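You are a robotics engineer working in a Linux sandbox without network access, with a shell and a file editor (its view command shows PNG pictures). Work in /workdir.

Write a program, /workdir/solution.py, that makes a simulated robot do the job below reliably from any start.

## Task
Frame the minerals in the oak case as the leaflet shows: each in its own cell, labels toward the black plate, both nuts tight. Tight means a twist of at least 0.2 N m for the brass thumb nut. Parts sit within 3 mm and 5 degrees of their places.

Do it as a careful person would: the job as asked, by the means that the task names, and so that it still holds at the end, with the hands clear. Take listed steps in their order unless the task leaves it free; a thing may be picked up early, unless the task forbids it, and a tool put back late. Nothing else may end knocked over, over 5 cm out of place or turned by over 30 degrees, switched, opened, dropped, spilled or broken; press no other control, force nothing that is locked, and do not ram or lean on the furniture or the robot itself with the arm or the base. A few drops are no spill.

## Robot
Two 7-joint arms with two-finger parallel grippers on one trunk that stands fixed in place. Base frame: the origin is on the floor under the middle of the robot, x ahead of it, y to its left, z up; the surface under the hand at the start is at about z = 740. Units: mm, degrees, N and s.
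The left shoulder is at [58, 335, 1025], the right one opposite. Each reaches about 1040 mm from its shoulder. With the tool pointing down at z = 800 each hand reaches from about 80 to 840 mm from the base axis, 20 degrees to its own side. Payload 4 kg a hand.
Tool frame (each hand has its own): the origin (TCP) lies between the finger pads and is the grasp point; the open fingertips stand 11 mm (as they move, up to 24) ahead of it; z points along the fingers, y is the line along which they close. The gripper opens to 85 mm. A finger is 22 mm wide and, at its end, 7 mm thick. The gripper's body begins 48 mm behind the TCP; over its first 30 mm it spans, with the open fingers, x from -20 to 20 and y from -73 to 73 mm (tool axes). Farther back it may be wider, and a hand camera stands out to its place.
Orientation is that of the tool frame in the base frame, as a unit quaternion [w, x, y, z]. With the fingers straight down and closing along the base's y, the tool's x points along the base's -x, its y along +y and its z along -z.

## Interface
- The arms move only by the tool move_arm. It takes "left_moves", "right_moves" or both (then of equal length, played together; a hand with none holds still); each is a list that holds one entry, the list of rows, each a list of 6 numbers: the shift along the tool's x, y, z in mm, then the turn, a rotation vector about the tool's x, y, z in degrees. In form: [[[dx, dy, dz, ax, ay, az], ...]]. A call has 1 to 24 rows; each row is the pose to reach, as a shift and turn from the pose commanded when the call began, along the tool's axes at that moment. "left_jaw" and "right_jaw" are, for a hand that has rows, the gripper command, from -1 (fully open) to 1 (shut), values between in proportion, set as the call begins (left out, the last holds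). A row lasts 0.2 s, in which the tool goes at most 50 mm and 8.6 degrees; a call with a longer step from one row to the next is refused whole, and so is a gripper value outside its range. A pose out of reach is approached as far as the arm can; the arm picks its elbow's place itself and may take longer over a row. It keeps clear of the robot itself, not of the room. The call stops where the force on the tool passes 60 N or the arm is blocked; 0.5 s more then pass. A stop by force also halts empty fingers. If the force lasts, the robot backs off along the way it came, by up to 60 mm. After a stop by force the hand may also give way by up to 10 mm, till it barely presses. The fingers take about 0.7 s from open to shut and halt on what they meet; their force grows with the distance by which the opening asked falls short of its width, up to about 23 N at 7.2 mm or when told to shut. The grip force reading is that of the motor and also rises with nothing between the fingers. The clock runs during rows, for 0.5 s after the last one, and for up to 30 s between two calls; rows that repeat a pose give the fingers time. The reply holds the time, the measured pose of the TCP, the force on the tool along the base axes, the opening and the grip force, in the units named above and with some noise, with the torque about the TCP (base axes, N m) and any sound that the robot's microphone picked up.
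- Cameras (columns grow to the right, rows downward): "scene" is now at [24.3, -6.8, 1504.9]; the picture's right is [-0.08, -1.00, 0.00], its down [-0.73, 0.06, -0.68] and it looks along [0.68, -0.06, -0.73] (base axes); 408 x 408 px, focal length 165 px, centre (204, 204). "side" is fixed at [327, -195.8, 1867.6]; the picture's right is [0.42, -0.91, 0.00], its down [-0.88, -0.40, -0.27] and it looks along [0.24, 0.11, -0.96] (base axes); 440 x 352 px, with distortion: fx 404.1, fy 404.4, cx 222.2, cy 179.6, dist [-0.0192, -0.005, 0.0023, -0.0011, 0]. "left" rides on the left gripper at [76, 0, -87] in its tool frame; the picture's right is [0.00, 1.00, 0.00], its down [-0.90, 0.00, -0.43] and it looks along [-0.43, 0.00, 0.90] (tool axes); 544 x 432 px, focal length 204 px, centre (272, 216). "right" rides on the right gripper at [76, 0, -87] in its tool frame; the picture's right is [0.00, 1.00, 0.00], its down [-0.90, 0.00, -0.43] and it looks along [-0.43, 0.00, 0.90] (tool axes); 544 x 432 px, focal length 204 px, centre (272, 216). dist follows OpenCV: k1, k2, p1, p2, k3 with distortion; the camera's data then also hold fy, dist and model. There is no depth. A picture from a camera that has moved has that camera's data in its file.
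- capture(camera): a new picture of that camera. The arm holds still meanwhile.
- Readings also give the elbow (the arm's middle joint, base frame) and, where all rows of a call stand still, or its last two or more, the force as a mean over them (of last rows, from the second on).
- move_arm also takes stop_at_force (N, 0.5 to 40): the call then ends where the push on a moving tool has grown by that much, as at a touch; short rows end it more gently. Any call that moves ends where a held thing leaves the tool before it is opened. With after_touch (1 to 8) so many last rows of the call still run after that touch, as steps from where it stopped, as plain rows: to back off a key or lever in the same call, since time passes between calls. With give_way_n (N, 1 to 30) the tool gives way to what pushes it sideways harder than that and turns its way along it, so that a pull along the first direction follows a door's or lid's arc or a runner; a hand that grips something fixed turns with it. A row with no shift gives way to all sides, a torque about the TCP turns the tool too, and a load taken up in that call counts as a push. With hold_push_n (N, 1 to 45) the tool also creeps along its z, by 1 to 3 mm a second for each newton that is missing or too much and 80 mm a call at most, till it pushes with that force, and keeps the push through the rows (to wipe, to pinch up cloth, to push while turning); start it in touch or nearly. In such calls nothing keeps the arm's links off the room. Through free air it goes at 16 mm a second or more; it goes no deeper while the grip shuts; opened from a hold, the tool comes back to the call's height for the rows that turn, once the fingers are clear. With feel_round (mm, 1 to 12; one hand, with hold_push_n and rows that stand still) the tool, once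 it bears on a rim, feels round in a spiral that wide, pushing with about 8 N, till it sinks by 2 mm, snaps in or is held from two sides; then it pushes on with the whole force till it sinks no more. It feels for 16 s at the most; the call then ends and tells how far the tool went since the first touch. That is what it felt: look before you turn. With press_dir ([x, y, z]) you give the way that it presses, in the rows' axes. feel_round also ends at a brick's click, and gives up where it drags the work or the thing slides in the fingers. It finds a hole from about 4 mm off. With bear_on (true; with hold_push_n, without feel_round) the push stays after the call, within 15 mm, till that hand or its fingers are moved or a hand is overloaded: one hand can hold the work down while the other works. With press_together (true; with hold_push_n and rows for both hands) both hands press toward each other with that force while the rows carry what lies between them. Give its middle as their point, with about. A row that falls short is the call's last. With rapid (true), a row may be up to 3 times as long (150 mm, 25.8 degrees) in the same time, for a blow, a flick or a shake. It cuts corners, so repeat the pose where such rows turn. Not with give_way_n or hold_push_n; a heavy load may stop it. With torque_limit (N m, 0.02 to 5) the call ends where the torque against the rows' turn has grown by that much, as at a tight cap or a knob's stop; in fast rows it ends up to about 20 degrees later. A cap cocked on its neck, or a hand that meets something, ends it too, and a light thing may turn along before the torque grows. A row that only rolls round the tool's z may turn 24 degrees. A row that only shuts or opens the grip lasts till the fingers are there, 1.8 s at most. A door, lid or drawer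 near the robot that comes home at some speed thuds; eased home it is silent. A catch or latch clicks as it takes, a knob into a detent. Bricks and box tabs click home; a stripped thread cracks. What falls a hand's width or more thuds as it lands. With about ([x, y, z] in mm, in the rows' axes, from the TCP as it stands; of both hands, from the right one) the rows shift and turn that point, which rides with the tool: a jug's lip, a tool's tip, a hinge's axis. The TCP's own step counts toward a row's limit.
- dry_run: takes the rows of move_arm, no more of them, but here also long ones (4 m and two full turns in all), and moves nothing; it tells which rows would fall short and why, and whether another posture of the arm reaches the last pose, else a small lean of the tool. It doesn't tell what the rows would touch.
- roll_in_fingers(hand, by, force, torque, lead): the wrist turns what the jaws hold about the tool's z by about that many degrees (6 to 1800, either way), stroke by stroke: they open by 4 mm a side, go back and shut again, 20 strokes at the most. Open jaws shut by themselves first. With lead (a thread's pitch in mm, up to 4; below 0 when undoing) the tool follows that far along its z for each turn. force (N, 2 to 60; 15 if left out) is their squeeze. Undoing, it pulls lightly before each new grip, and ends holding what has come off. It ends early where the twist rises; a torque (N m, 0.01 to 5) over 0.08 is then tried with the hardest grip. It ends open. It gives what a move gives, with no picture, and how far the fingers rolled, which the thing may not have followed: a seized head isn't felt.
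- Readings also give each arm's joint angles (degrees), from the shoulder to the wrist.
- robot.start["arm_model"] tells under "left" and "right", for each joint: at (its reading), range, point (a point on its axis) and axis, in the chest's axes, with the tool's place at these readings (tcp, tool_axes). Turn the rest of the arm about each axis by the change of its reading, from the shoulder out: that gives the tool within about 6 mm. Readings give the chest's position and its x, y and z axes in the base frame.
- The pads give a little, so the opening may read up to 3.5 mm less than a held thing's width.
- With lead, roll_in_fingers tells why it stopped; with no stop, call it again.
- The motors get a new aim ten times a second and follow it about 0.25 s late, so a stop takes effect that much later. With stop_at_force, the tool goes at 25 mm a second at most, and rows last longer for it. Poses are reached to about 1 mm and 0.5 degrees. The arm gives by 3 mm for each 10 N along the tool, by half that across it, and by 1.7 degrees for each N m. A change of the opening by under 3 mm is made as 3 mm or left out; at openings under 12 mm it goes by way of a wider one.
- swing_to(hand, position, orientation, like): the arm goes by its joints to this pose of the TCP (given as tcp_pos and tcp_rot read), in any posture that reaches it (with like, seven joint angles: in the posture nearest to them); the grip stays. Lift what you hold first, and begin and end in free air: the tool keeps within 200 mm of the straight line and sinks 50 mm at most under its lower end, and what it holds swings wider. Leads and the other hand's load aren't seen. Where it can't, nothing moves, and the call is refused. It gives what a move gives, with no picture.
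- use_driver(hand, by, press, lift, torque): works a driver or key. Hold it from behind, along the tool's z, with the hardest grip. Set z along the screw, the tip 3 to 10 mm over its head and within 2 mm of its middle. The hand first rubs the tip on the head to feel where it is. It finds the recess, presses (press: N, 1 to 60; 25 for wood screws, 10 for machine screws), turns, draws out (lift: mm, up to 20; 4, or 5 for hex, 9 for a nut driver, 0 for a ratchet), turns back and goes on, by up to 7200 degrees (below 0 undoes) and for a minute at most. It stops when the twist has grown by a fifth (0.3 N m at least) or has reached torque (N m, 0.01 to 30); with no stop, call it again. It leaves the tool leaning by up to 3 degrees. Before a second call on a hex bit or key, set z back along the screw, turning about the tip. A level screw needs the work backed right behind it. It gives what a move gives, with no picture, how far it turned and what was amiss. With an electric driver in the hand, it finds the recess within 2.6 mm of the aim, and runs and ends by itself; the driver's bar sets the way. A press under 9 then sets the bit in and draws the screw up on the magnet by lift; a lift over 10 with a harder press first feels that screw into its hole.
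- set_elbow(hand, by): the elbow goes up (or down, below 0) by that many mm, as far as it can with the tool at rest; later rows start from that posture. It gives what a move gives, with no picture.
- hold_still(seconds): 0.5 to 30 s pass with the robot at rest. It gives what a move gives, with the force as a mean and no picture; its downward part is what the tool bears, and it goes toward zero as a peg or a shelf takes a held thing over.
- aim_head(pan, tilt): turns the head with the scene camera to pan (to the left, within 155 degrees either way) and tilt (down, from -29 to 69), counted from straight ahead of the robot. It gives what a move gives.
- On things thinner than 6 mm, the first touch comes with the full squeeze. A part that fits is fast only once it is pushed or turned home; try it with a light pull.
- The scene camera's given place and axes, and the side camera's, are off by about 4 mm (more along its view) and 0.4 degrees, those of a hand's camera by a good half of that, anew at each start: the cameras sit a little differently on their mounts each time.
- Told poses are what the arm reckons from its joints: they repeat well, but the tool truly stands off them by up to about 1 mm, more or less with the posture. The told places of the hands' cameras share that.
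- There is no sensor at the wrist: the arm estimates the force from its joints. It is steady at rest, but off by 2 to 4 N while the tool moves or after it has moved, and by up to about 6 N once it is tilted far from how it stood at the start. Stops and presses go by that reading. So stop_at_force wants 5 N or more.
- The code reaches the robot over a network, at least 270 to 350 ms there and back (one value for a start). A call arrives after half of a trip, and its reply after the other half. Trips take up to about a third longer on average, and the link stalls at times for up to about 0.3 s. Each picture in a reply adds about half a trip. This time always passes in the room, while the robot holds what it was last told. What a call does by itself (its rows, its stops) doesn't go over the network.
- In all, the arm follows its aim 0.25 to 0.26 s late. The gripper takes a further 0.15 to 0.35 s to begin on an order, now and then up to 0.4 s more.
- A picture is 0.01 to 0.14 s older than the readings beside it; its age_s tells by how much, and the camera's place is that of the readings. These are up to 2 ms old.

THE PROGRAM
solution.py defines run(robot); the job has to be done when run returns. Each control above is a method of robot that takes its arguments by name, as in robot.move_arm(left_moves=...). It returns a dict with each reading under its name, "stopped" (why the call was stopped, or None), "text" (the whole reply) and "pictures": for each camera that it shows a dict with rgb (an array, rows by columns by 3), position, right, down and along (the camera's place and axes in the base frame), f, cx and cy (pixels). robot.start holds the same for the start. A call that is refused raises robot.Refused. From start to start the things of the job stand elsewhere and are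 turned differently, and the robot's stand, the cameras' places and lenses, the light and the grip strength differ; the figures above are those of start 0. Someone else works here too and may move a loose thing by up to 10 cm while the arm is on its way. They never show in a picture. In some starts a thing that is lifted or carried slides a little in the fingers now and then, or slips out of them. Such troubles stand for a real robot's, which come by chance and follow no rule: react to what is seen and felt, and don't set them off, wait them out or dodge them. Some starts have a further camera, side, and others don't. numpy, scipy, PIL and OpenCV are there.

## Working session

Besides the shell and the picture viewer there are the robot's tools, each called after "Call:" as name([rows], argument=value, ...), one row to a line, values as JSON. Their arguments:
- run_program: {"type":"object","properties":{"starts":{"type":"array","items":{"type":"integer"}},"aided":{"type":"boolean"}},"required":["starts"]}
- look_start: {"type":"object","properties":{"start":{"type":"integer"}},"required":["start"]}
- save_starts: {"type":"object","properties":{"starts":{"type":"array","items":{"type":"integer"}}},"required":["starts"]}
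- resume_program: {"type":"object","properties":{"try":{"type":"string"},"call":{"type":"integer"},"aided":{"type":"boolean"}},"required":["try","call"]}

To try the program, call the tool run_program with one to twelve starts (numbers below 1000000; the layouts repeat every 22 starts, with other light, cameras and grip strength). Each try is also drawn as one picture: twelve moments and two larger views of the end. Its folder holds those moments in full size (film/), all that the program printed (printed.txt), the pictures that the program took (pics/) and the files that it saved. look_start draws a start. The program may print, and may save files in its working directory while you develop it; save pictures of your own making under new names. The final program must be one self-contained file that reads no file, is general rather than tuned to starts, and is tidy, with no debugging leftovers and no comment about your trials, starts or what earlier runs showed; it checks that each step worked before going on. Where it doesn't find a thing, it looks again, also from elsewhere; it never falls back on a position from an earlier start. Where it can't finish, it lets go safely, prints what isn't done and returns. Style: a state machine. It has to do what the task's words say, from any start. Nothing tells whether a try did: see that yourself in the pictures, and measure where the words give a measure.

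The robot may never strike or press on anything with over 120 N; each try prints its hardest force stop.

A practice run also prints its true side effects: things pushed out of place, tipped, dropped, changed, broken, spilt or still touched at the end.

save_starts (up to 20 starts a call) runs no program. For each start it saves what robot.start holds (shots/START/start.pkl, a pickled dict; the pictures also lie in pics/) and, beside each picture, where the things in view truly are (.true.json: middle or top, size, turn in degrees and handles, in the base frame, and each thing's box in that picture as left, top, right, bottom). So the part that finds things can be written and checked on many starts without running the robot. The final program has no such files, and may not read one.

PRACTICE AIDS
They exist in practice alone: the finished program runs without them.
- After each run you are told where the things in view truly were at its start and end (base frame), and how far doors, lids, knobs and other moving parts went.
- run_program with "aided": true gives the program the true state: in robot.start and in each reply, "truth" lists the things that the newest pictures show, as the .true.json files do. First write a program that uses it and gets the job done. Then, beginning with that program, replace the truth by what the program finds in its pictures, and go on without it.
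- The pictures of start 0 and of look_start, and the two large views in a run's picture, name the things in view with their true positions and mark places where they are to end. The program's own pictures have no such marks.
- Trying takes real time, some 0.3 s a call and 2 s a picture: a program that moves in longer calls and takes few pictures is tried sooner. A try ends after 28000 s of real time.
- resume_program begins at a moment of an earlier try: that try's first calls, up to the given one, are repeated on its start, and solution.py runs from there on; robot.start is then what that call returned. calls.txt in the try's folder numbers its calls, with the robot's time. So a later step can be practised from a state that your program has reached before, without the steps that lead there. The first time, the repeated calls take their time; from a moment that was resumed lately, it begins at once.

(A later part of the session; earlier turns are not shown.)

Call:
run_program(starts=[3,4], aided=true)

```text
start 3: the program ran to its end; ended at 1208 s after 393 calls; force stops 0; side effects: mc malachite is still touched; picture: runs/037_start3/film.png
truly, at the start (base frame, mm): oak specimen case middle [560.0, -52.0, 784.0], turned -86.0 degrees; long divider middle [685.0, -42.0, 760.0], turned -86.0 degrees; short divider middle [727.0, 122.0, 760.0], turned -86.0 degrees; short divider middle [740.0, -38.0, 760.0], turned -86.0 degrees; short divider middle [752.0, -197.0, 760.0], turned -86.0 degrees; amethyst specimen middle [552.0, 350.0, 767.0], turned -83.0 degrees; pyrite specimen middle [478.0, 168.0, 766.0], turned -90.0 degrees; malachite specimen middle [647.0, 269.0, 766.0], turned -84.0 degrees; rose quartz specimen middle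 [465.0, 343.0, 767.0], turned -81.0 degrees; jasper specimen middle [566.0, 175.0, 766.0], turned -88.0 degrees; lapis specimen middle [654.0, 181.0, 766.0], turned -82.0 degrees; calcite specimen middle [471.0, 256.0, 767.0], turned -91.0 degrees; obsidian specimen middle [559.0, 262.0, 767.0], turned -85.0 degrees; glazed oak front middle [647.0, -391.0, 756.0], turned 4.0 degrees; brass thumb nut middle [542.0, -269.0, 756.0], turned -86.0 degrees; brass thumb nut middle [617.0, -263.0, 756.0], turned -86.0 degrees
truly, at the end (base frame, mm): oak specimen case middle [560.0, -52.0, 784.0], turned -86.0 degrees; long divider middle [685.0, -42.0, 760.0], turned -86.0 degrees; short divider middle [727.0, 122.0, 760.0], turned -86.0 degrees; short divider middle [740.0, -38.0, 760.0], turned -86.0 degrees; short divider middle [752.0, -197.0, 760.0], turned -86.0 degrees; amethyst specimen middle [585.0, 43.0, 773.0], turned -86.0 degrees; pyrite specimen middle [590.0, -19.0, 772.0], turned -86.0 degrees; malachite specimen middle [595.0, 259.0, 996.0], turned -104.0 degrees; rose quartz specimen middle [465.0, 343.0, 767.0], turned -81.0 degrees; jasper specimen middle [568.0, 164.0, 766.0], turned -89.0 degrees; lapis specimen middle [654.0, 189.0, 766.0], turned -79.0 degrees; calcite specimen middle [471.0, 256.0, 767.0], turned -91.0 degrees; obsidian specimen middle [558.0, 265.0, 767.0], turned -84.0 degrees; glazed oak front middle [647.0, -391.0, 756.0], turned 4.0 degrees; brass thumb nut middle [542.0, -269.0, 756.0], turned -86.0 degrees; brass thumb nut middle [617.0, -263.0, 756.0], turned -86.0 degrees
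The amethyst slipped out of the fingers.
The pyrite slipped out of the fingers.
The malachite slipped out of the fingers.
Stopped: it found no way there; nothing moved
Stopped: it found no way there; nothing moved
Not done: malachite, rose quartz, jasper, lapis, calcite, obsidian, glazed front, thumb nut, thumb nut
calls 391, pictures 127, 1770 s real, tries [0, 0, 0, 0, 3, 3, 3, 0, 0, 0, 0, 0, 0, 0, 0] surveys 8

start 4: the program ran to its end; ended at 1506 s after 491 calls; force stops 0; side effects: none; picture: runs/037_start4/film.png
truly, at the start (base frame, mm): oak specimen case middle [546.0, -133.0, 784.0], turned -91.0 degrees; long divider middle [671.0, -135.0, 760.0], turned -91.0 degrees; short divider middle [729.0, 24.0, 760.0], turned -91.0 degrees; short divider middle [726.0, -136.0, 760.0], turned -91.0 degrees; short divider middle [723.0, -296.0, 760.0], turned -91.0 degrees; amethyst specimen middle [576.0, 267.0, 767.0], turned -88.0 degrees; pyrite specimen middle [485.0, 93.0, 766.0], turned -95.0 degrees; malachite specimen middle [662.0, 178.0, 766.0], turned -89.0 degrees; rose quartz specimen middle [488.0, 269.0, 767.0], turned -86.0 degrees; jasper specimen middle [573.0, 91.0, 766.0], turned -93.0 degrees; lapis specimen middle [661.0, 90.0, 766.0], turned -87.0 degrees; calcite specimen middle [486.0, 181.0, 767.0], turned -96.0 degrees; obsidian specimen middle [574.0, 179.0, 767.0], turned -90.0 degrees; glazed oak front middle [600.0, -479.0, 756.0], turned -1.0 degrees; brass thumb nut middle [507.0, -348.0, 756.0], turned -91.0 degrees; brass thumb nut middle [582.0, -349.0, 756.0], turned -91.0 degrees
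truly, at the end (base frame, mm): oak specimen case middle [535.0, -136.0, 784.0], turned -92.0 degrees; long divider middle [534.0, -136.0, 766.0], turned 88.0 degrees; short divider middle [534.0, -136.0, 766.0], turned -2.0 degrees; short divider middle [537.0, -74.0, 766.0], turned 178.0 degrees; short divider middle [532.0, -198.0, 766.0], turned 177.0 degrees; amethyst specimen middle [576.0, 267.0, 767.0], turned -88.0 degrees; pyrite specimen middle [485.0, 93.0, 766.0], turned -95.0 degrees; malachite specimen middle [662.0, 178.0, 766.0], turned -89.0 degrees; rose quartz specimen middle [488.0, 269.0, 767.0], turned -86.0 degrees; jasper specimen middle [573.0, 91.0, 766.0], turned -93.0 degrees; lapis specimen middle [661.0, 90.0, 766.0], turned -87.0 degrees; calcite specimen middle [486.0, 181.0, 767.0], turned -96.0 degrees; obsidian specimen middle [574.0, 179.0, 767.0], turned -90.0 degrees; glazed oak front middle [600.0, -479.0, 756.0], turned -1.0 degrees; brass thumb nut middle [507.0, -348.0, 756.0], turned -91.0 degrees; brass thumb nut middle [582.0, -349.0, 756.0], turned -91.0 degrees
The long divider slipped out of the fingers.
The short divider slipped out of the fingers.
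The short divider slipped out of the fingers.
The short divider slipped out of the fingers.
Not done: amethyst, pyrite, malachite, rose quartz, jasper, lapis, calcite, obsidian, glazed front, thumb nut, thumb nut
calls 491, pictures 132, 2253 s real, tries [4, 2, 3, 3, 0, 0, 0, 0, 0, 0, 0, 0, 0, 0, 0] surveys 8
```

```bash
cd /workdir && ls && cp -r src old/src_037 && wc -l src/* && ls runs 2>/dev/null | tail -5; ls -d */ ; cat lg.py
```

```text
build.py
cal0.pkl
cal5.pkl
dev.py
devlog.py
drops.pkl
ed.py
lg.py
m1.py
m3h.py
mkdrops.py
mont.py
okp
old
pics
reach.py
runs
s2cal.pkl
s2g.pkl
s2hover.pkl
s2j.pkl
s2long.pkl
s2n.pkl
sd.py
shots
solution.py
src
st.py
start0
t.py
tfind.py
tiles2.pkl
tjob.py
tl.sh
tlie.py
tloc.py
tplan.py
tres.py
truth.py
v
x1.py
x2.py
x3.py
x4.py
x5.py
xb.py
xlib.py
   98 src/a_base.py
  271 src/b_edges.py
  139 src/c_parts.py
  147 src/d_arm.py
  112 src/e_find.py
  146 src/e_tumbled.py
  286 src/f_plan.py
  687 src/g_job.py
 1886 total
035_start4
036_start3
036_start4
037_start3
037_start4
okp/
old/
pics/
runs/
shots/
src/
start0/
v/
"""lg.py RUN [from-regex] [n] : compact log"""
import sys,re
L=open(f'runs/{sys.argv[1]}/log.txt').read().split('\n')
a=0
if len(sys.argv)>2:
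    pat=sys.argv[2]; k=1
    if '@' in pat: pat,k=pat.split('@'); k=int(k)
    a=[i for i,l in enumerate(L) if re.search(pat,l)][k-1]
n=int(sys.argv[3]) if len(sys.argv)>3 else 60
only=sys.argv[4] if len(sys.argv)>4 else None
for l in L[a:a+n]:
    if only and not re.search(only,l): continue
    l=re.sub(r'\[\s*(-?\d+\s+){6}-?\d+\]','',l)
    l=re.sub(r'(\d\.\d)\d',r'\1',l) if 'share' not in l else re.sub(r'(?<!share )(?<![\d.])(-?\d+\.\d)\d',r'\1',l)
    l=re.sub(r'\s+',' ',l).replace('[ ','[').replace(' ]',']').replace('. ',' ').replace('.]',']').replace('-0 ','0 ').replace('-0]','0]')
    print(l[:230])
```

```bash
cd /workdir && cat src/d_arm.py
```

```text
# ----------------------------------------------------------------------------
# The arms
# ----------------------------------------------------------------------------

DOWN = pose(rx=180)          # fingers down, the camera on the far side
FULLY_OPEN = 85.0
MOST_ROWS = 24


class Chain:
    """An arm's joints, after the model that the robot tells."""

    def __init__(self, model, chest):
        self.at, self.limits = np.array(model["at"]), np.array(model["range"])
        self.points = apply(chest, model["point"])
        self.axes = np.array(model["axis"]) @ chest[:3, :3].T
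        self.axes /= norm(self.axes, axis=1, keepdims=True)
        self.tool = chest @ frame(model["tool_axes"], model["tcp"])
        self.shoulder, elbow, wrist = self.points[1::2]
        self.wrist = apply(inv(self.tool), wrist)
        self.length = norm(elbow - self.shoulder) + norm(wrist - elbow)

    def slack(self, tool):
        """How much farther the arm could stretch than this pose needs."""
        return self.length - norm(apply(tool, self.wrist) - self.shoulder)

    def within_reach(self, tool, slack=15.0):
        """The pose, drawn in toward the shoulder if it is too far out."""
        inward = (self.shoulder - apply(tool, self.wrist)) * (1, 1, 0)
        return pose(*inward / norm(inward) * 1.1 * max(0.0, slack - self.slack(tool))) @ tool

    def forward(self, joints):
        T, points, axes = np.eye(4), [], []
        for point, axis, turn in zip(self.points, self.axes, joints - self.at):
            points.append(apply(T, point))
            axes.append(T[:3, :3] @ axis)
            T = T @ about(point, axis * turn)
        return T @ self.tool, np.array(points), np.array(axes)

    def posture(self, tool, near=None):
        """The joint angles that reach a pose with the elbow on top, or None."""
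        ahead = apply(tool, self.wrist) - self.shoulder
        bearing = self.axes[0, 2] * np.degrees(np.arctan2(ahead[1], ahead[0]))
        joints = np.array([bearing, 45, 0, 70, 0, 60, 0] if near is None else near)
        free = [0, 1, 3, 4, 5, 6]
        for _ in range(40):
            T, points, axes = self.forward(joints)
            miss = np.r_[tool[:3, 3] - T[:3, 3], 5 * six(tool @ inv(T))[3:]]
            if norm(miss) < 0.5:
                room = np.minimum(joints - self.limits[:, 0], self.limits[:, 1] - joints)
                return joints if room.min() > 4 and room[6] > 15 else None
            slopes = np.c_[np.radians(np.cross(axes, T[:3, 3] - points)), 5 * axes][free].T
            step = np.linalg.solve(slopes.T @ slopes + 0.02 * np.eye(6), slopes.T @ miss)
            joints[free] += step * min(1, 20 / np.abs(step).max())
            joints[3] = max(joints[3], 3)
        return None

    def can_go(self, start, end):
        """Whether the joints can follow the straight way between two poses."""
        joints = None
        for tool in way_between(start, end):
            joints = self.posture(tool, joints)
            if joints is None or abs(joints[5]) < 15:
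                return False
        return True


class Arm:
    """One arm with its gripper and camera."""

    def __init__(self, robot, side):
        self.robot, self.side, self.sign = robot, side, 1 if side == "left" else -1
        start = robot.start
        self.chain = Chain(start["arm_model"][side], frame(start["chest axes"], start["chest position"]))
        self.read(start)
        self.told_mount = inv(self.tool) @ camera_pose(start["pictures"][side])
        self.mount = self.told_mount
        self.board = None        # the board's height as this arm finds it, once it is calibrated

    def read(self, reply):
        w, x, y, z = reply[self.side + "_tcp_rot"]
        self.tool = pose(*reply[self.side + "_tcp_pos"], *Rotation.from_quat([x, y, z, w]).as_rotvec(degrees=True))
        self.opening = reply[self.side + "_gripper_width"]
        self.stopped = reply["stopped"]

    def play(self, rows, opening=None, **options):
        if opening is not None:
            options[self.side + "_jaw"] = float(np.clip(1 - 2 * opening / FULLY_OPEN, -1, 1))
        options[self.side + "_moves"] = [np.asarray(rows, float).tolist()]
        self.read(self.robot.move_arm(**options))

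    def move(self, target, step=30.0, rest=0, **options):
        """Goes straight to a pose in rows of at most step mm, and rests there for some rows."""
        way = six(inv(self.tool) @ target)
        count = int(np.ceil(max(norm(way[:3]) / step, norm(way[3:]) / min(8.0, step / 3), 1)))
        calls = int(np.ceil(count / (MOST_ROWS - rest)))
        count, done = int(np.ceil(count / calls)), np.eye(4)
        for call in range(calls):
            poses = [pose(*way * (call + min(1, (i + 1) / count)) / calls) for i in range(count + rest)]
            self.play([six(inv(done) @ T) for T in poses], **options)
            done = poses[-1]
            if self.stopped:
                return

    def settle(self, target, marks, tolerance):
        """Comes down on a pose anew, with a shake against the joints' friction, till the marks stand over their places."""
        up = target[:3, :3].T @ Z
        lift, shake = np.r_[3 * up, 0, 0, 0], np.r_[0, 0, 0, 1.2 * up]
        for attempt in range(6):
            way = six(inv(self.tool) @ target) * (0.6 if attempt else 1.0)
            self.play([way + lift + shake] * 2 + [way + lift] * 2 + [way] * 4)
            if norm((apply(self.tool, marks) - apply(target, marks))[:, :2], axis=1).max() < tolerance:
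                return

    def jaws(self, opening):
        self.play(np.zeros((5, 6)), opening)

    def swing(self, target):
        """Goes to a pose through free air by the joints, and ends with the elbow on top."""
        x, y, z, w = Rotation.from_matrix(target[:3, :3]).as_quat()
        joints = self.chain.posture(target)
        like = {} if joints is None else {"like": joints.tolist()}
        self.read(self.robot.swing_to(hand=self.side, position=target[:3, 3].tolist(), orientation=[w, x, y, z], **like))

    def go(self, target):
        """Goes to a pose through free air, straight if the joints can follow."""
        if self.chain.can_go(self.tool, target):
            self.move(target, rest=2)
        else:
            self.swing(target)

    def roll(self, by, torque):
        """Turns a nut with the fingers. Returns how far they went, and whether the twist rose to the torque."""
        reply = self.robot.roll_in_fingers(hand=self.side, by=by, force=15, torque=torque, lead=float(np.sign(by)) * PITCH)
        self.read(reply)
        return abs(reply["fingers rolled"]), "twist" in (self.stopped or "")

    def look(self):
        picture = self.robot.capture(camera=self.side)["pictures"][self.side]
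        self.tool = camera_pose(picture) @ inv(self.told_mount)
        return View(picture, self.tool, self.mount, self.opening)


def camera_pose(picture):
    return frame([picture["right"], picture["down"], picture["along"]], picture["position"])
```

```bash
cd /workdir && sed -n 1,350p src/g_job.py
```

```text
# ----------------------------------------------------------------------------
# The job: each state is a method that returns the next state
# ----------------------------------------------------------------------------

BOARD = 749.0                # the work board's top, till the cameras have measured it
LOOKOUTS = ((470, 110, 1020, 30), (470, 400, 1020, 30), (600, 260, 980, 25), (380, 0, 1000, 35))
LOOKOUT_SHIFTS = ((0, 0, 0), (-40, 50, -30), (40, -50, -40), (-60, -30, 20))
TRAVEL = 125.0               # how far above its grip a hand swings about
MOST_TRIES, MOST_AIMS, MOST_MISSES = 16, 3, 3
TRIALS = [(0, 0), *((1.3, turn) for turn in (90, 270, 0, 180, 45, 225, 135, 315)), *((2.8, turn) for turn in range(0, 360, 45))]
SEATING_TWIST, TIGHT_TWIST, FIRM_TWIST = 0.1, 0.22, 0.3
LEAST_RUN = 3 * 360          # a nut that binds sooner is not down yet
SIDEWAYS = ((7, 0, 0, 0, 0, 0), (0, 7, 0, 0, 0, 0))

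# A part is fitted into the case or set aside on the board. After a fall it is rescued to the board,
# passed to the other hand, or pushed to where there is room for the fingers.
Errand = enum.Enum("Errand", "FIT ASIDE RESCUE PASS PUSH")


class Stuck(Exception):
    """The job can't go on."""


class Slipped(Exception):
    """The part has left the fingers."""


class Part:
    def __init__(self, name, kind, goal):
        self.name, self.kind = name, kind
        self.goal = goal         # its place in the case's frame
        self.pose = None         # where it was last, while it is loose
        self.seen, self.done, self.tries = False, False, 0


def parts_in_order():
    return [Part("long divider", LONG, pose(z=FLOOR)),
            *(Part("short divider", SHORT, pose(y=y, z=FLOOR, rz=90)) for y in SLOT_YS),
            *(Part(name, SPECIMEN, pose(*cell, FLOOR)) for name, cell in zip(STONES, CELLS)),
            Part("glazed front", GLAZED, pose(z=RIM)),
            *(Part("thumb nut", THUMB_NUT, pose(y=y, z=RIM + FRONT_HEIGHT)) for y in (STUD_Y, -STUD_Y))]


def identify(parts, poses, views):
    """Gives each part of one kind its pose, or None: by where it was last, and by its stone or else its turn."""
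    if parts[0].kind is SPECIMEN:
        unlike = unlike_stones(views, poses, [part.name for part in parts])
    else:
        unlike = 0.01 * np.subtract.outer(range(len(poses)), range(len(parts)))
    stayed = np.reshape([part.pose is not None and gap(part.pose, T)[0] < 25 for T in poses for part in parts], unlike.shape)
    found = {j: poses[i] for i, j in zip(*linear_sum_assignment(unlike ** 2 - 0.1 * stayed)) if unlike[i, j] < 0.6}
    return [found.get(j) for j in range(len(parts))]


def is_on_thread(nut):
    """Whether a nut, given in the case's frame, is screwed onto a stud."""
    x, y, z = nut[:3, 3]
    return np.hypot(x, abs(y) - STUD_Y) < 5 and z < STUD_TOP - 6


class Job:
    def __init__(self, robot):
        self.robot = robot
        self.arms = [Arm(robot, "right"), Arm(robot, "left")]
        self.parts = parts_in_order()
        self.board, self.case = BOARD, None
        self.surveys, self.misses = 0, 0
        self.views = []          # of the last survey, each with the arm that took it
        self.bench = None        # the board's frame: where the case stood at first
        self.fixtures = []       # the leaflet, what may be beside the board, and the stands that the dividers came in
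        self.part = self.plan = self.errand = self.arm = None
        self.seat = None         # where the part in hand goes, in the case's frame
        self.held = None         # its pose in the tool frame
        self.aims = 0
        self.lost_at = []        # the poses at which the part was lost or looked for in vain since it was last held
        self.bad_picks = []      # the tool's poses at which a grasp has failed

    def run(self):
        state = self.survey
        while state:
            try:
                state = state()
            except Slipped:
                print(f"The {self.part.name} slipped out of the fingers.")
                self.part.pose, self.held = self.arm.tool @ self.held, None
                state = self.recover
            except (Stuck, self.robot.Refused) as trouble:
                print("Stopped:", trouble)
                state = self.report if state == self.withdraw else self.withdraw

    # ---- Finding things ----

    def survey(self):
        """Looks over the bench with the empty hands and finds the case."""
        shift = pose(*LOOKOUT_SHIFTS[self.surveys % len(LOOKOUT_SHIFTS)])
        self.surveys += 1
        self.views = []
        for arm in self.arms:
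            if self.held is None or arm is not self.plan.arm:
                self.use(arm)
                if arm.opening < FULLY_OPEN - 5:
                    arm.jaws(FULLY_OPEN)
                for x, y, z, pitch in LOOKOUTS:
                    arm.swing(shift @ pose(x, arm.sign * y, z, ry=-pitch) @ DOWN)
                    self.views.append((arm, arm.look()))
        if not self.lost_at and not self.search_case([view for _, view in self.views]):
            return self.look_again("the case")
        if self.held is not None:
            return self.carry
        return self.find_parts if all(arm.board for arm in self.arms) else self.calibrate

    def calibrate(self):
        """Measures how each hand's camera sits, on the case's rim."""
        seen = []
        for arm in self.arms[::-1]:
            self.use(arm)
            views = []
            for yaw, lean in ((0, 0), (80, 0), (80, 25), (0, 30), (-80, 25), (-80, 0)):
                arm.swing(self.over_case(arm, yaw, lean))
                views.append(arm.look())
            case, mount, share = calibrate(views, arm.told_mount, CASE, self.case)
            if share < 0.7:
                return self.look_again("the case's rim")
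            self.case, arm.mount, arm.board = case, mount, case[2, 3]
            seen += views
        self.board = np.mean([arm.board for arm in self.arms])
        for arm, view in self.views:
            view.camera = view.tool @ arm.mount
        if plate_faces_away(seen + [view for _, view in self.views], self.case):
            self.case = self.case @ pose(rz=180)
        return self.find_parts

    def find_parts(self):
        """Finds the parts that still lie loose."""
        views, taken = [view for _, view in self.views], [(self.case, CASE)]
        for kind, period in ((GLAZED, 180), (LONG, 180), (SHORT, 180), (SPECIMEN, 360), (THUMB_NUT, 1)):
            parts = [part for part in self.parts if part.kind is kind and not part.done]
            if not parts:
                continue
            poses = search(views, kind.shape, self.board, period, len(parts), taken)
            taken += [(T, kind.shape) for T in poses]
            poses = [T for T in poses if not self.was_lost_at(T)]
            poses.sort(key=lambda T: (inv(self.case) @ T)[int(kind is SHORT), 3])
            for part, T in zip(parts, identify(parts, poses, views)):
                part.seen = T is not None
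                part.pose = T if part.seen else part.pose
        if self.bench is None:
            self.bench = at_height(self.case, self.board)
            self.fixtures = [(self.bench, LEAFLET), *((self.bench, [box]) for box in BESIDE_BOARD),
                             *((T, [box]) for T, shape in taken for box in FEET.get(shape, ()))]
        return self.choose

    def look_again(self, what):
        self.misses += 1
        if self.misses > MOST_MISSES:
            raise Stuck(f"can't find {what}")
        return self.survey

    def recover(self):
        """Takes the hand away from where the part should have been, to look for it anew."""
        self.lost_at.append(self.part.pose)
        self.rise()
        return self.survey

    def seek(self):
        """Looks closely, from several sides, where the part was last, and finds how it lies."""
        part = self.part
        for last in self.lost_at[:1] + self.lost_at[1:][-1:] or [part.pose]:
            spot = last[:2, 3] + LOOKOUT_SHIFTS[self.misses][:2]
            views = self.look_round(spot)
            if gap(last, self.case)[0] < 250 and self.sits_right(views):
                return self.tick_off
            found = self.find_fallen(views, spot)
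            if found and norm(found[0][:2, 3] - spot) > 50:
                spot = found[0][:2, 3]
                found = self.find_fallen(self.look_round(spot), spot) or found
            if found:
                part.pose, part.seen = found[0], True
                return self.choose
        return self.look_again("the " + part.name)

    # ---- Taking a part ----

    def choose(self):
        """Picks the next part, where it goes, and the hand and grip for that."""
        part = self.part = next((part for part in self.parts if not part.done), None)
        if part is None:
            return self.withdraw
        if not part.seen:
            return self.look_again("the " + part.name) if part.pose is None else self.seek
        part.tries += 1
        if part.tries > MOST_TRIES:
            raise Stuck(f"the {part.name} won't go in")
        self.case = at_height(self.case, self.board)
        errand, plan = next((option for option in self.errands() if option[1]), (None, None))
        if plan is None:
            raise Stuck(f"no hand can bring the {part.name} to its place")
        self.take_on(errand, plan)
        self.use(plan.arm)
        return self.approach if errand in (Errand.FIT, Errand.ASIDE) else self.approach_fallen

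    def approach(self):
        """Looks at the part from above, and again from just over it."""
        arm, part, kind = self.arm, self.part, self.part.kind
        turn = inv(part.pose) @ self.plan.start
        others = self.obstacles()
        arm.swing(arm.chain.within_reach(raised(self.plan.pick, TRAVEL)))
        arm.jaws(self.plan.grip.opening)
        yaw = 3 * (kind is not THUMB_NUT)
        seen, share = best_fit([arm.look()], kind.shape, at_height(part.pose, arm.board), (3, 3, 0, 0, 0, yaw), SIDEWAYS, others)
        if share < 0.6:
            return self.recover
        self.plan = self.plan._replace(start=seen @ turn)
        arm.move(arm.chain.within_reach(raised(self.plan.pick, 40), LEAST_SLACK / 2), rest=2)
        seen, share = fit([arm.look()], kind.shape, seen, (1, 1, 0, 0, 0, yaw / 4), (3, 1.5), others)
        if share < 0.5:
            return self.recover
        part.pose, self.plan = seen, self.plan._replace(start=seen @ turn)
        return self.grasp

    def approach_fallen(self):
        self.plan = self.plan._replace(start=raised(self.plan.start, self.arm.board - self.board))
        self.stand_off(self.plan)
        return self.push if self.errand is Errand.PUSH else self.grasp

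    def push(self):
        """Feels for the floor beside a divider, and pushes the divider along just above it."""
        arm, plan = self.arm, self.plan
        way = (plan.place - plan.start)[:2, 3]
        arm.move(raised(plan.pick, -5), step=8, stop_at_force=6)
        if arm.tool[2, 3] < plan.pick[2, 3] + 3:
            arm.move(raised(arm.tool, 1.2), rest=1)
            arm.move(pose(*way + PUSH_GAP * unit(way)) @ arm.tool, step=20, stop_at_force=8)
        self.rise()
        self.part.pose, self.lost_at = plan.place, []
        return self.seek

    def grasp(self):
        """Goes down on the part and shuts the fingers."""
        arm, plan = self.arm, self.plan
        if not self.take_hold(plan, 0.5 + plan.grip.width / 3):
            return self.recover
        missed = (inv(arm.tool) @ plan.pick)[:3, 3]
        self.held = pose(missed[0], 0, missed[2]) @ inv(plan.grip.hand)
        self.lost_at, self.aims, self.misses = [], 0, 0
        return self.lift

    def lift(self):
        """Lifts the part clear, and away from the leaflet. A dark tile is measured first, while the bare board is behind it."""
        if self.part.kind is SPECIMEN and self.errand is Errand.FIT:
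            self.see_part((4, 2, 1.5))
        x, y, _ = apply(inv(self.bench), self.plan.start[:3, 3])
        if x > 160 and abs(y) < 200 and self.errand is Errand.FIT:
            self.shift(raised(self.arm.tool, 15), step=5)
            self.shift(pose(*-30 * self.bench[:2, 0], 5) @ self.arm.tool, step=10)
        else:
            self.shift(raised(self.arm.tool, 25), step=5)
        return self.carry

    def carry(self):
        """Takes the part over everything to where the camera sees its place past it."""
        self.use(self.plan.arm)
        arm, reach = self.arm, self.arm.chain.within_reach
        if self.sag(arm.tool) > 0:
            self.shift(reach(raised(arm.tool, self.sag(arm.tool)), LEAST_SLACK / 2), step=15)
        target = self.over_seat(self.part.kind.guides[0] + 45 if self.errand is Errand.FIT else 0)
        target = reach(raised(target, max(0, self.sag(target))), LEAST_SLACK)
        headroom = max(0, *map(self.sag, way_between(arm.tool, target)))
        if not arm.chain.can_go(arm.tool, target):
            headroom += 50 + (self.errand not in (Errand.FIT, Errand.ASIDE)) * np.abs(self.load()).max() / 2
        if headroom > 8:
            self.shift(reach(raised(arm.tool, headroom)))
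            arm.go(reach(raised(target, headroom)))
            self.check_grip()
        self.shift(target, step=25, rest=2)
        return {Errand.FIT: self.align, Errand.PASS: self.hand_over}.get(self.errand, self.set_aside)

    def hand_over(self):
        """The other hand takes a divider, which is held upright by its edges, by its faces."""
        giver, taker = sorted(self.arms, key=lambda arm: arm is not self.arm)
        in_the_way = (giver.tool, hand_boxes(self.plan.grip.opening) + [[-8], [8]])
        plan = self.plan_rescue([taker], giver.tool @ self.held, [in_the_way])
        if plan:
            self.stand_off(plan)
        if plan and self.take_hold(plan, DIVIDER_HEIGHT):
            giver.jaws(giver.opening + 14)
            taker.jaws(0)
            giver.move(backed(giver.tool, 2 * STAND_OFF), step=15)
            self.arm, self.held = taker, inv(plan.grip.hand)
            self.take_on(Errand.RESCUE, plan)
            self.check_grip()
        else:
            self.take_on(Errand.RESCUE, self.plan_back())
        return self.carry

    # ---- Putting a part in ----

    def align(self):
        """Measures the case and the part in the fingers, and sets the one just over the other."""
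        kind = self.part.kind
        if not self.see_both():
            return self.look_again("the case")
        target = self.over_seat(kind.guides[0] + 5)
        self.shift(target, step=15, rest=2, stop_at_force=15)
        if gap(self.arm.tool, target)[0] > 5:
            return self.draw_out
        if kind is GLAZED:
            self.see_part()
        else:
            self.see_both(close=True)
        return self.set_in if kind is SPECIMEN else self.start_nut if kind is THUMB_NUT else self.insert

    def insert(self):
        """Works a divider into its slots, or the front over the studs, and lowers it onto its seat."""
        kind = self.part.kind
        self.arm.settle(self.over_seat(kind.guides[0] + 2), apply(self.held, kind.marks), kind.aim)
        return self.release if self.work_in(kind.guides[0]) and self.lower() else self.draw_out

    def set_in(self):
        """Feels a specimen past the rim and the dividers, down to the floor of its cell."""
        if all(self.feel_past(guide, 5) for guide in SPECIMEN.guides):
            self.shift(self.over_seat(-1.5), step=3, stop_at_force=6)
            if self.heights().mean() < 6:
                return self.release
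        return self.draw_out

    def start_nut(self):
        """Feels the nut onto the tip of its stud."""
        return self.tighten if self.feel_past(THUMB_NUT.guides[0], len(TRIALS)) else self.draw_out

    def tighten(self):
        """Runs the nut down till the twist rises, then tightens it."""
        arm, turned = self.arm, 0.0
        self.held = None
        for _ in range(6):
            rolled, seated = arm.roll(1800, SEATING_TWIST)
            turned += rolled
            if arm.stopped:
                break
        if not (seated and turned > LEAST_RUN and any(arm.roll(90, TIGHT_TWIST)[1] for _ in range(3))):
            return self.unscrew
        arm.roll(45, FIRM_TWIST)
        return self.verify

    def unscrew(self):
        """Takes a nut that didn't run down off its stud again."""
        arm = self.arm
        for _ in range(6):
            arm.roll(-1800, 2 * FIRM_TWIST)
            if arm.stopped:
```

```bash
cd /workdir && sed -n 351,700p src/g_job.py
```

```text
                break
        if arm.opening > self.plan.grip.width + 4 and "twist" in (arm.stopped or ""):
            raise Stuck("a thumb nut has seized")
        self.held = inv(self.plan.grip.hand)
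        arm.jaws(0)
        return self.draw_out

    def draw_out(self):
        """Lifts a part that didn't go in. One that may have shifted unseen is set down to be taken afresh."""
        kind = self.part.kind
        self.aims += 1
        if kind is SPECIMEN or kind is THUMB_NUT:
            self.shift(raised(self.arm.tool, self.sag(self.arm.tool) + 5), step=5)
        else:
            self.shift(self.over_seat(self.heights().max()), step=3)
            self.shift(self.over_seat(kind.guides[0] + 10), step=4)
        if kind is SPECIMEN or kind is THUMB_NUT or self.aims >= MOST_AIMS:
            self.take_on(Errand.ASIDE, self.plan_back())
        return self.carry

    def set_aside(self):
        """Sets the part down on the board."""
        for _ in range(2):
            self.shift(self.over_seat(-2), step=4, stop_at_force=6)
            if self.arm.tool[2, 3] < self.over_seat(3)[2, 3]:
                break
        return self.release

    def release(self):
        arm, part = self.arm, self.part
        self.held = None
        arm.jaws(arm.opening + 8)
        if self.errand is Errand.FIT:
            return self.verify
        arm.jaws(self.plan.grip.opening + 6)
        arm.move(backed(arm.tool, STAND_OFF), step=6)
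        self.rise()
        part.pose = self.plan.place
        return self.survey if self.errand is Errand.RESCUE else self.choose

    def verify(self):
        """Checks from above that the part sits in its place."""
        arm = self.arm
        self.rise()
        for shift in (0, -30):
            arm.move(pose(shift) @ arm.tool, rest=2)
            if self.sits_right([arm.look()]):
                return self.tick_off
        self.part.pose = self.case @ self.part.goal
        return self.recover

    def tick_off(self):
        self.part.done = True
        self.lost_at, self.bad_picks, self.misses = [], [], 0
        return self.choose

    # ---- Ending ----

    def withdraw(self):
        """Puts back what a hand still holds, and takes both hands away."""
        if self.held is not None:
            self.take_on(Errand.ASIDE, self.plan_back())
            with contextlib.suppress(Slipped):
                self.carry()
                self.set_aside()
            self.release()
        if self.arm:
            self.rise()
        self.use(None)
        return self.report

    def report(self):
        left = [part.name for part in self.parts if not part.done]
        print("Not done: " + ", ".join(left) if left else "The case is filled and closed, and both nuts are tight.")

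    # ---- Planning ----

    def other_parts(self):
        return [(self.case @ part.goal if part.done else part.pose, part.kind.shape.boxes)
                for part in self.parts if part is not self.part and part.pose is not None]

    def obstacles(self):
        """Everything but the part in hand."""
        return [(self.case, CASE.boxes), *self.fixtures, *self.other_parts()]

    def was_lost_at(self, T):
        return any(gap(T, other)[0] < 5 for other in self.lost_at)

    def errands(self):
        """What may be done with the part, the best first, each with its plan or None."""
        part, start = self.part, self.part.pose
        if lean_of(start) < 6 and abs(start[2, 3] - self.board) < 2.5 and not self.was_lost_at(start):
            part.pose = pose(*start[:2, 3], self.board, rz=yaw_of(start))
            yield Errand.FIT, self.plan_to_case(part.pose)
            yield Errand.ASIDE, self.plan_aside()
        if part.kind is THUMB_NUT and is_on_thread(inv(self.case) @ start):
            raise Stuck("a thumb nut isn't down on the front")
        plan = self.plan_rescue(self.arms, start)
        yield Errand.PASS if plan and holds_edgewise(plan.grip) else Errand.RESCUE, plan
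        if part.kind.shape in FEET:
            yield Errand.PUSH, push_plan(self.arms, part.kind, start, self.bench, self.obstacles())

    def take_on(self, errand, plan):
        self.errand, self.plan = errand, plan
        self.seat = inv(at_height(self.case, self.board)) @ plan.place
        self.case = at_height(self.case, plan.arm.board)

    def plan_to_case(self, start):
        kind = self.part.kind
        grips = kind.grips[:1] if kind is THUMB_NUT else kind.grips
        return best_plan(self.arms, kind, grips, start, self.case @ self.part.goal, self.board, self.obstacles())

    def plan_aside(self):
        """The best way to a free spot from which the part can be taken to the case."""
        kind, obstacles, options = self.part.kind, self.obstacles(), []
        for place in free_places(kind.shape, [0], self.bench, obstacles, 25 if kind is THUMB_NUT else 14):
            second = self.plan_to_case(place)
            first = second and best_plan(self.arms, kind, kind.grips, self.part.pose, place, self.board, obstacles)
            if first:
                detour = gap(first.start, place)[0] + gap(place, second.place)[0]
                options.append(first._replace(cost=first.cost + second.cost + detour / 200))
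        return next(iter(easiest_first(options)), None)

    def plan_rescue(self, arms, start, in_the_way=()):
        """A way to take a part that lies any way up to the board, or else to the other hand."""
        kind, obstacles = self.part.kind, self.obstacles()
        picks = (plan for plan in rescue_picks(arms, kind, start, self.bench, [*obstacles, *in_the_way])
                 if all(max(gap(plan.pick, bad)) > 12 for bad in self.bad_picks))
        plans = (to_meeting(plan, self.board) if holds_edgewise(plan.grip) else to_free_place(plan, kind, self.bench, obstacles)
                 for plan in itertools.islice(picks, 30))
        return next(filter(None, plans), None)

    def plan_back(self):
        """A way to set the held part down: on a free spot, or where it was taken."""
        plan = self.plan
        free = not holds_edgewise(plan.grip) and to_free_place(plan, self.part.kind, self.bench, self.obstacles())
        return free or plan._replace(place=plan.start @ plan.grip.tilt)

    def over_case(self, arm, yaw, lean):
        """A pose that looks down on the case, leaning toward the shoulder as much more as the arm needs."""
        axis = np.cross(self.case[:3, 3] - arm.chain.shoulder, Z)
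        upright = pose(*self.case[:3, 3], rz=wrap(yaw_of(self.case), 180) + yaw) @ pose(-45, 0, RIM + 115) @ DOWN
        for more in range(0, 45, 3):
            tool = about(apply(self.case, RIM * Z), axis / norm(axis) * (lean + more)) @ upright
            if arm.chain.slack(tool) > 20 and arm.chain.posture(tool) is not None:
                break
        return tool

    def over_seat(self, height):
        """The tool's pose that holds the part so high over its seat."""
        return raised(self.case @ self.seat, height) @ inv(self.held)

    def load(self):
        """The held part's corners in the tool frame."""
        return apply(self.held, self.part.kind.shape.corners())

    def sag(self, tool):
        """How much higher the tool has to be for the hand and the held part to pass over everything."""
        return self.board + CARRY_HEIGHT - apply(tool, np.r_[self.load(), hand_points(self.plan.grip.width)])[:, 2].min()

    def heights(self):
        """How high the held part's marks stand over their seats."""
        return apply(inv(self.case @ self.seat) @ self.arm.tool @ self.held, self.part.kind.marks)[:, 2]

    # ---- Moving ----

    def use(self, arm):
        """Takes the other hand out of this one's way."""
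        for other in self.arms:
            rest = pose(350, other.sign * 380, 1030) @ DOWN
            if other is not arm and gap(other.tool, rest)[0] > 10:
                other.swing(rest)
        self.arm = arm

    def rise(self):
        """Goes straight up to where the hand may swing."""
        arm = self.arm
        lack = self.board + TRAVEL + 35 - arm.tool[2, 3]
        if lack > 60:
            arm.move(raised(arm.tool, 30), step=8)
            lack -= 30
        if lack > 0:
            arm.move(arm.chain.within_reach(raised(arm.tool, lack)), rest=2)

    def stand_off(self, plan):
        """Brings the hand from above to where it points at the part."""
        arm, start = plan.arm, backed(plan.pick, STAND_OFF)
        arm.swing(arm.chain.within_reach(at_height(start, max(start[2, 3] + 40, self.board + TRAVEL + 50))))
        arm.jaws(plan.grip.opening)
        arm.move(start, step=15, rest=2)

    def take_hold(self, plan, excess):
        """Goes in and shuts the fingers. Unless they find the part's width, or up to that much more, it lets go and draws back."""
        arm, width, start = plan.arm, plan.grip.width, plan.arm.tool
        arm.move(plan.pick, step=8, rest=1, stop_at_force=10)
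        if gap(arm.tool, plan.pick)[0] < 4.5:
            arm.jaws(0)
            if -0.5 - width / 3 < arm.opening - width < excess:
                return True
            arm.jaws(plan.grip.opening)
        self.bad_picks.append(plan.pick)
        arm.move(start, step=8)
        return False

    def shift(self, target, **options):
        """Moves the held part and checks that it is still there."""
        self.arm.move(target, **options)
        self.check_grip()

    def check_grip(self):
        if self.arm.opening < self.plan.grip.width / 2:
            raise Slipped

    def feel_past(self, guide, trials):
        """Tries the part on a guide, farther and farther round the aim, till it sinks past it."""
        kind = self.part.kind
        for radius, turn in TRIALS[:trials]:
            offset = pose(*apply(pose(rz=turn), radius * X))
            aim = self.case @ offset @ inv(self.case) @ self.over_seat(guide + 4)
            self.arm.settle(aim, apply(self.held, kind.marks), kind.aim)
            self.shift(raised(self.arm.tool, -12), step=1.5, stop_at_force=5)
            if self.heights().mean() < guide - kind.sinks:
                self.seat = offset @ self.seat
                return True
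            self.shift(raised(aim, 2), step=3)
        return False

    def lower(self):
        """Lowers the part gently, levelling it while its end still shows. Tells whether it got down to its seat."""
        if self.heights().mean() > 28:
            self.shift(self.over_seat(23), step=3, stop_at_force=6)
            self.see_part()
        for _ in range(3):
            self.shift(self.over_seat(-1.5), step=3, stop_at_force=6)
            if self.heights().mean() < 2.5:
                return True
            self.wiggle(0.8, 1)
        return False

    def work_in(self, guide):
        """Wiggles the part down past a guide. Where it catches it tips in the fingers, so both ends are watched."""
        for size in (0.8, 1.3):
            self.wiggle(size, self.heights().max() - guide + 3.5)
            self.see_part()
            before = self.heights()
            if before.max() < guide - self.part.kind.sinks:
                return True
            self.shift(raised(self.arm.tool, -3), step=3, stop_at_force=6, rest=1)
            self.see_part()
            if (before - self.heights()).min() > 1.5 and self.heights().max() < guide - 1:
                return True
            if np.ptp(self.heights()) > 12:
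                break
        return False

    def wiggle(self, size, depth):
        shares = np.arange(1, 25) / 24
        steps = [pose(*size * np.array([1.5 * np.sin(3 * a), 1.2 * np.sin(2 * a)]), -depth * share, rz=size * 0.5 * np.sin(a))
                 for share, a in zip(shares, 2 * np.pi * shares)]
        self.arm.play([six(self.held @ step @ inv(self.held)) for step in steps])
        self.check_grip()

    # ---- Measuring ----

    def landmark(self):
        """What shows where the case is, and its height in the case's frame."""
        closed = any(part.done and part.kind is GLAZED for part in self.parts)
        return (FRONT, RIM) if closed else (CASE, 0.0)

    def look_round(self, spot):
        """Views of a spot on the board from several sides, by the nearer hand."""
        self.use(min(self.arms, key=lambda arm: norm(spot - arm.chain.shoulder[:2])))
        arm, views = self.arm, []
        ahead = spot - arm.chain.shoulder[:2]
        arm.jaws(FULLY_OPEN)
        for turn, back in ((-85, 110), (-25, 170), (0, 40), (25, 170), (85, 110)):
            bearing = np.degrees(np.arctan2(ahead[1], ahead[0])) + turn
            arm.go(arm.chain.within_reach(pose(*spot, self.board, rz=bearing) @ pose(-back, 0, 160, ry=-25) @ DOWN))
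            views.append(arm.look())
        return views

    def find_fallen(self, views, spot):
        """The poses at which the views show the part near the spot, the clearest first."""
        found = locate(views, self.part.kind.tumbled, np.r_[spot, self.arm.board], self.obstacles())
        return [raised(stood_up(T) if shape in FEET else T, self.board - self.arm.board) for _, share, T, shape in found
                if share > 0.62 - 0.04 * self.misses
                and inside(apply(T, shape.lattice((0.2, 0.5, 0.8))), self.other_parts(), 5).mean() < 0.6]

    def search_case(self, views, area=BENCH):
        """Finds the case anywhere in the area; each view is asked by itself, as the cameras may still be off."""
        shape, height = self.landmark()
        spread = (3, 3, 0, 0, 0, 3)
        (_, T), = guesses(views, shape, self.board + height, 180, 1, area)
        T, _ = fit(views, shape, T, spread)
        if sum(fit([view], shape, T, spread)[1] > 0.7 for view in views) < len(views) / 2:
            return False
        before = 0.0 if self.case is None else yaw_of(self.case)
        self.case = pose(*T[:2, 3], self.board, rz=before + wrap(yaw_of(T) - before, 180))
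        return True

    def refit_case(self, views, blockers, spread=(1.5, 1.5, 0.4, 0, 0, 0.4), reaches=(5, 3, 1.5)):
        shape, height = self.landmark()
        seen, share = fit(views, shape, at_height(self.case, self.arm.board + height), spread, reaches, blockers)
        if share > 0.55:
            self.case = raised(seen, -height)
        return share > 0.55

    def see_part(self, reaches=(8, 5, 3, 1.5)):
        """Measures how the part lies in the fingers."""
        view, kind = self.arm.look(), self.part.kind
        pads = apply(inv(self.held), (fingertip(self.plan.grip.width) - 6) * Z)
        seen, share = fit([view], kind.shape, view.tool @ self.held, kind.play, reaches, self.obstacles(), pads)
        if share > 0.3:
            self.held = inv(view.tool) @ seen
        return view

    def see_both(self, close=False):
        """Measures the case, and the held part if it shows against it, in one picture. Tells whether the case is there."""
        view = self.arm.look() if self.part.kind is SPECIMEN else self.see_part()
        blockers = [(view.tool @ self.held, self.part.kind.shape.boxes)]
        if close:
            return self.refit_case([view], blockers, (1, 1, 0.4, 0, 0, 0.3), (3, 1.5))
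        return self.refit_case([view], blockers)

    def sits_right(self, views):
        """Whether the views show the part in its place."""
        kind = self.part.kind
        if kind is not GLAZED:
            self.refit_case(views, [])
        seat = self.case @ self.part.goal
        shape, turn = LABEL if kind is SPECIMEN else kind.shape, kind is not THUMB_NUT
        seen, share = fit(views, shape, seat, (1.5, 1.5, 1, turn, turn, 2 * turn), blockers=self.obstacles())
        return share > 0.55 and np.abs(apply(inv(seat) @ seen, kind.marks) - kind.marks).max() < 3.5


def run(robot):
    Job(robot).run()
```

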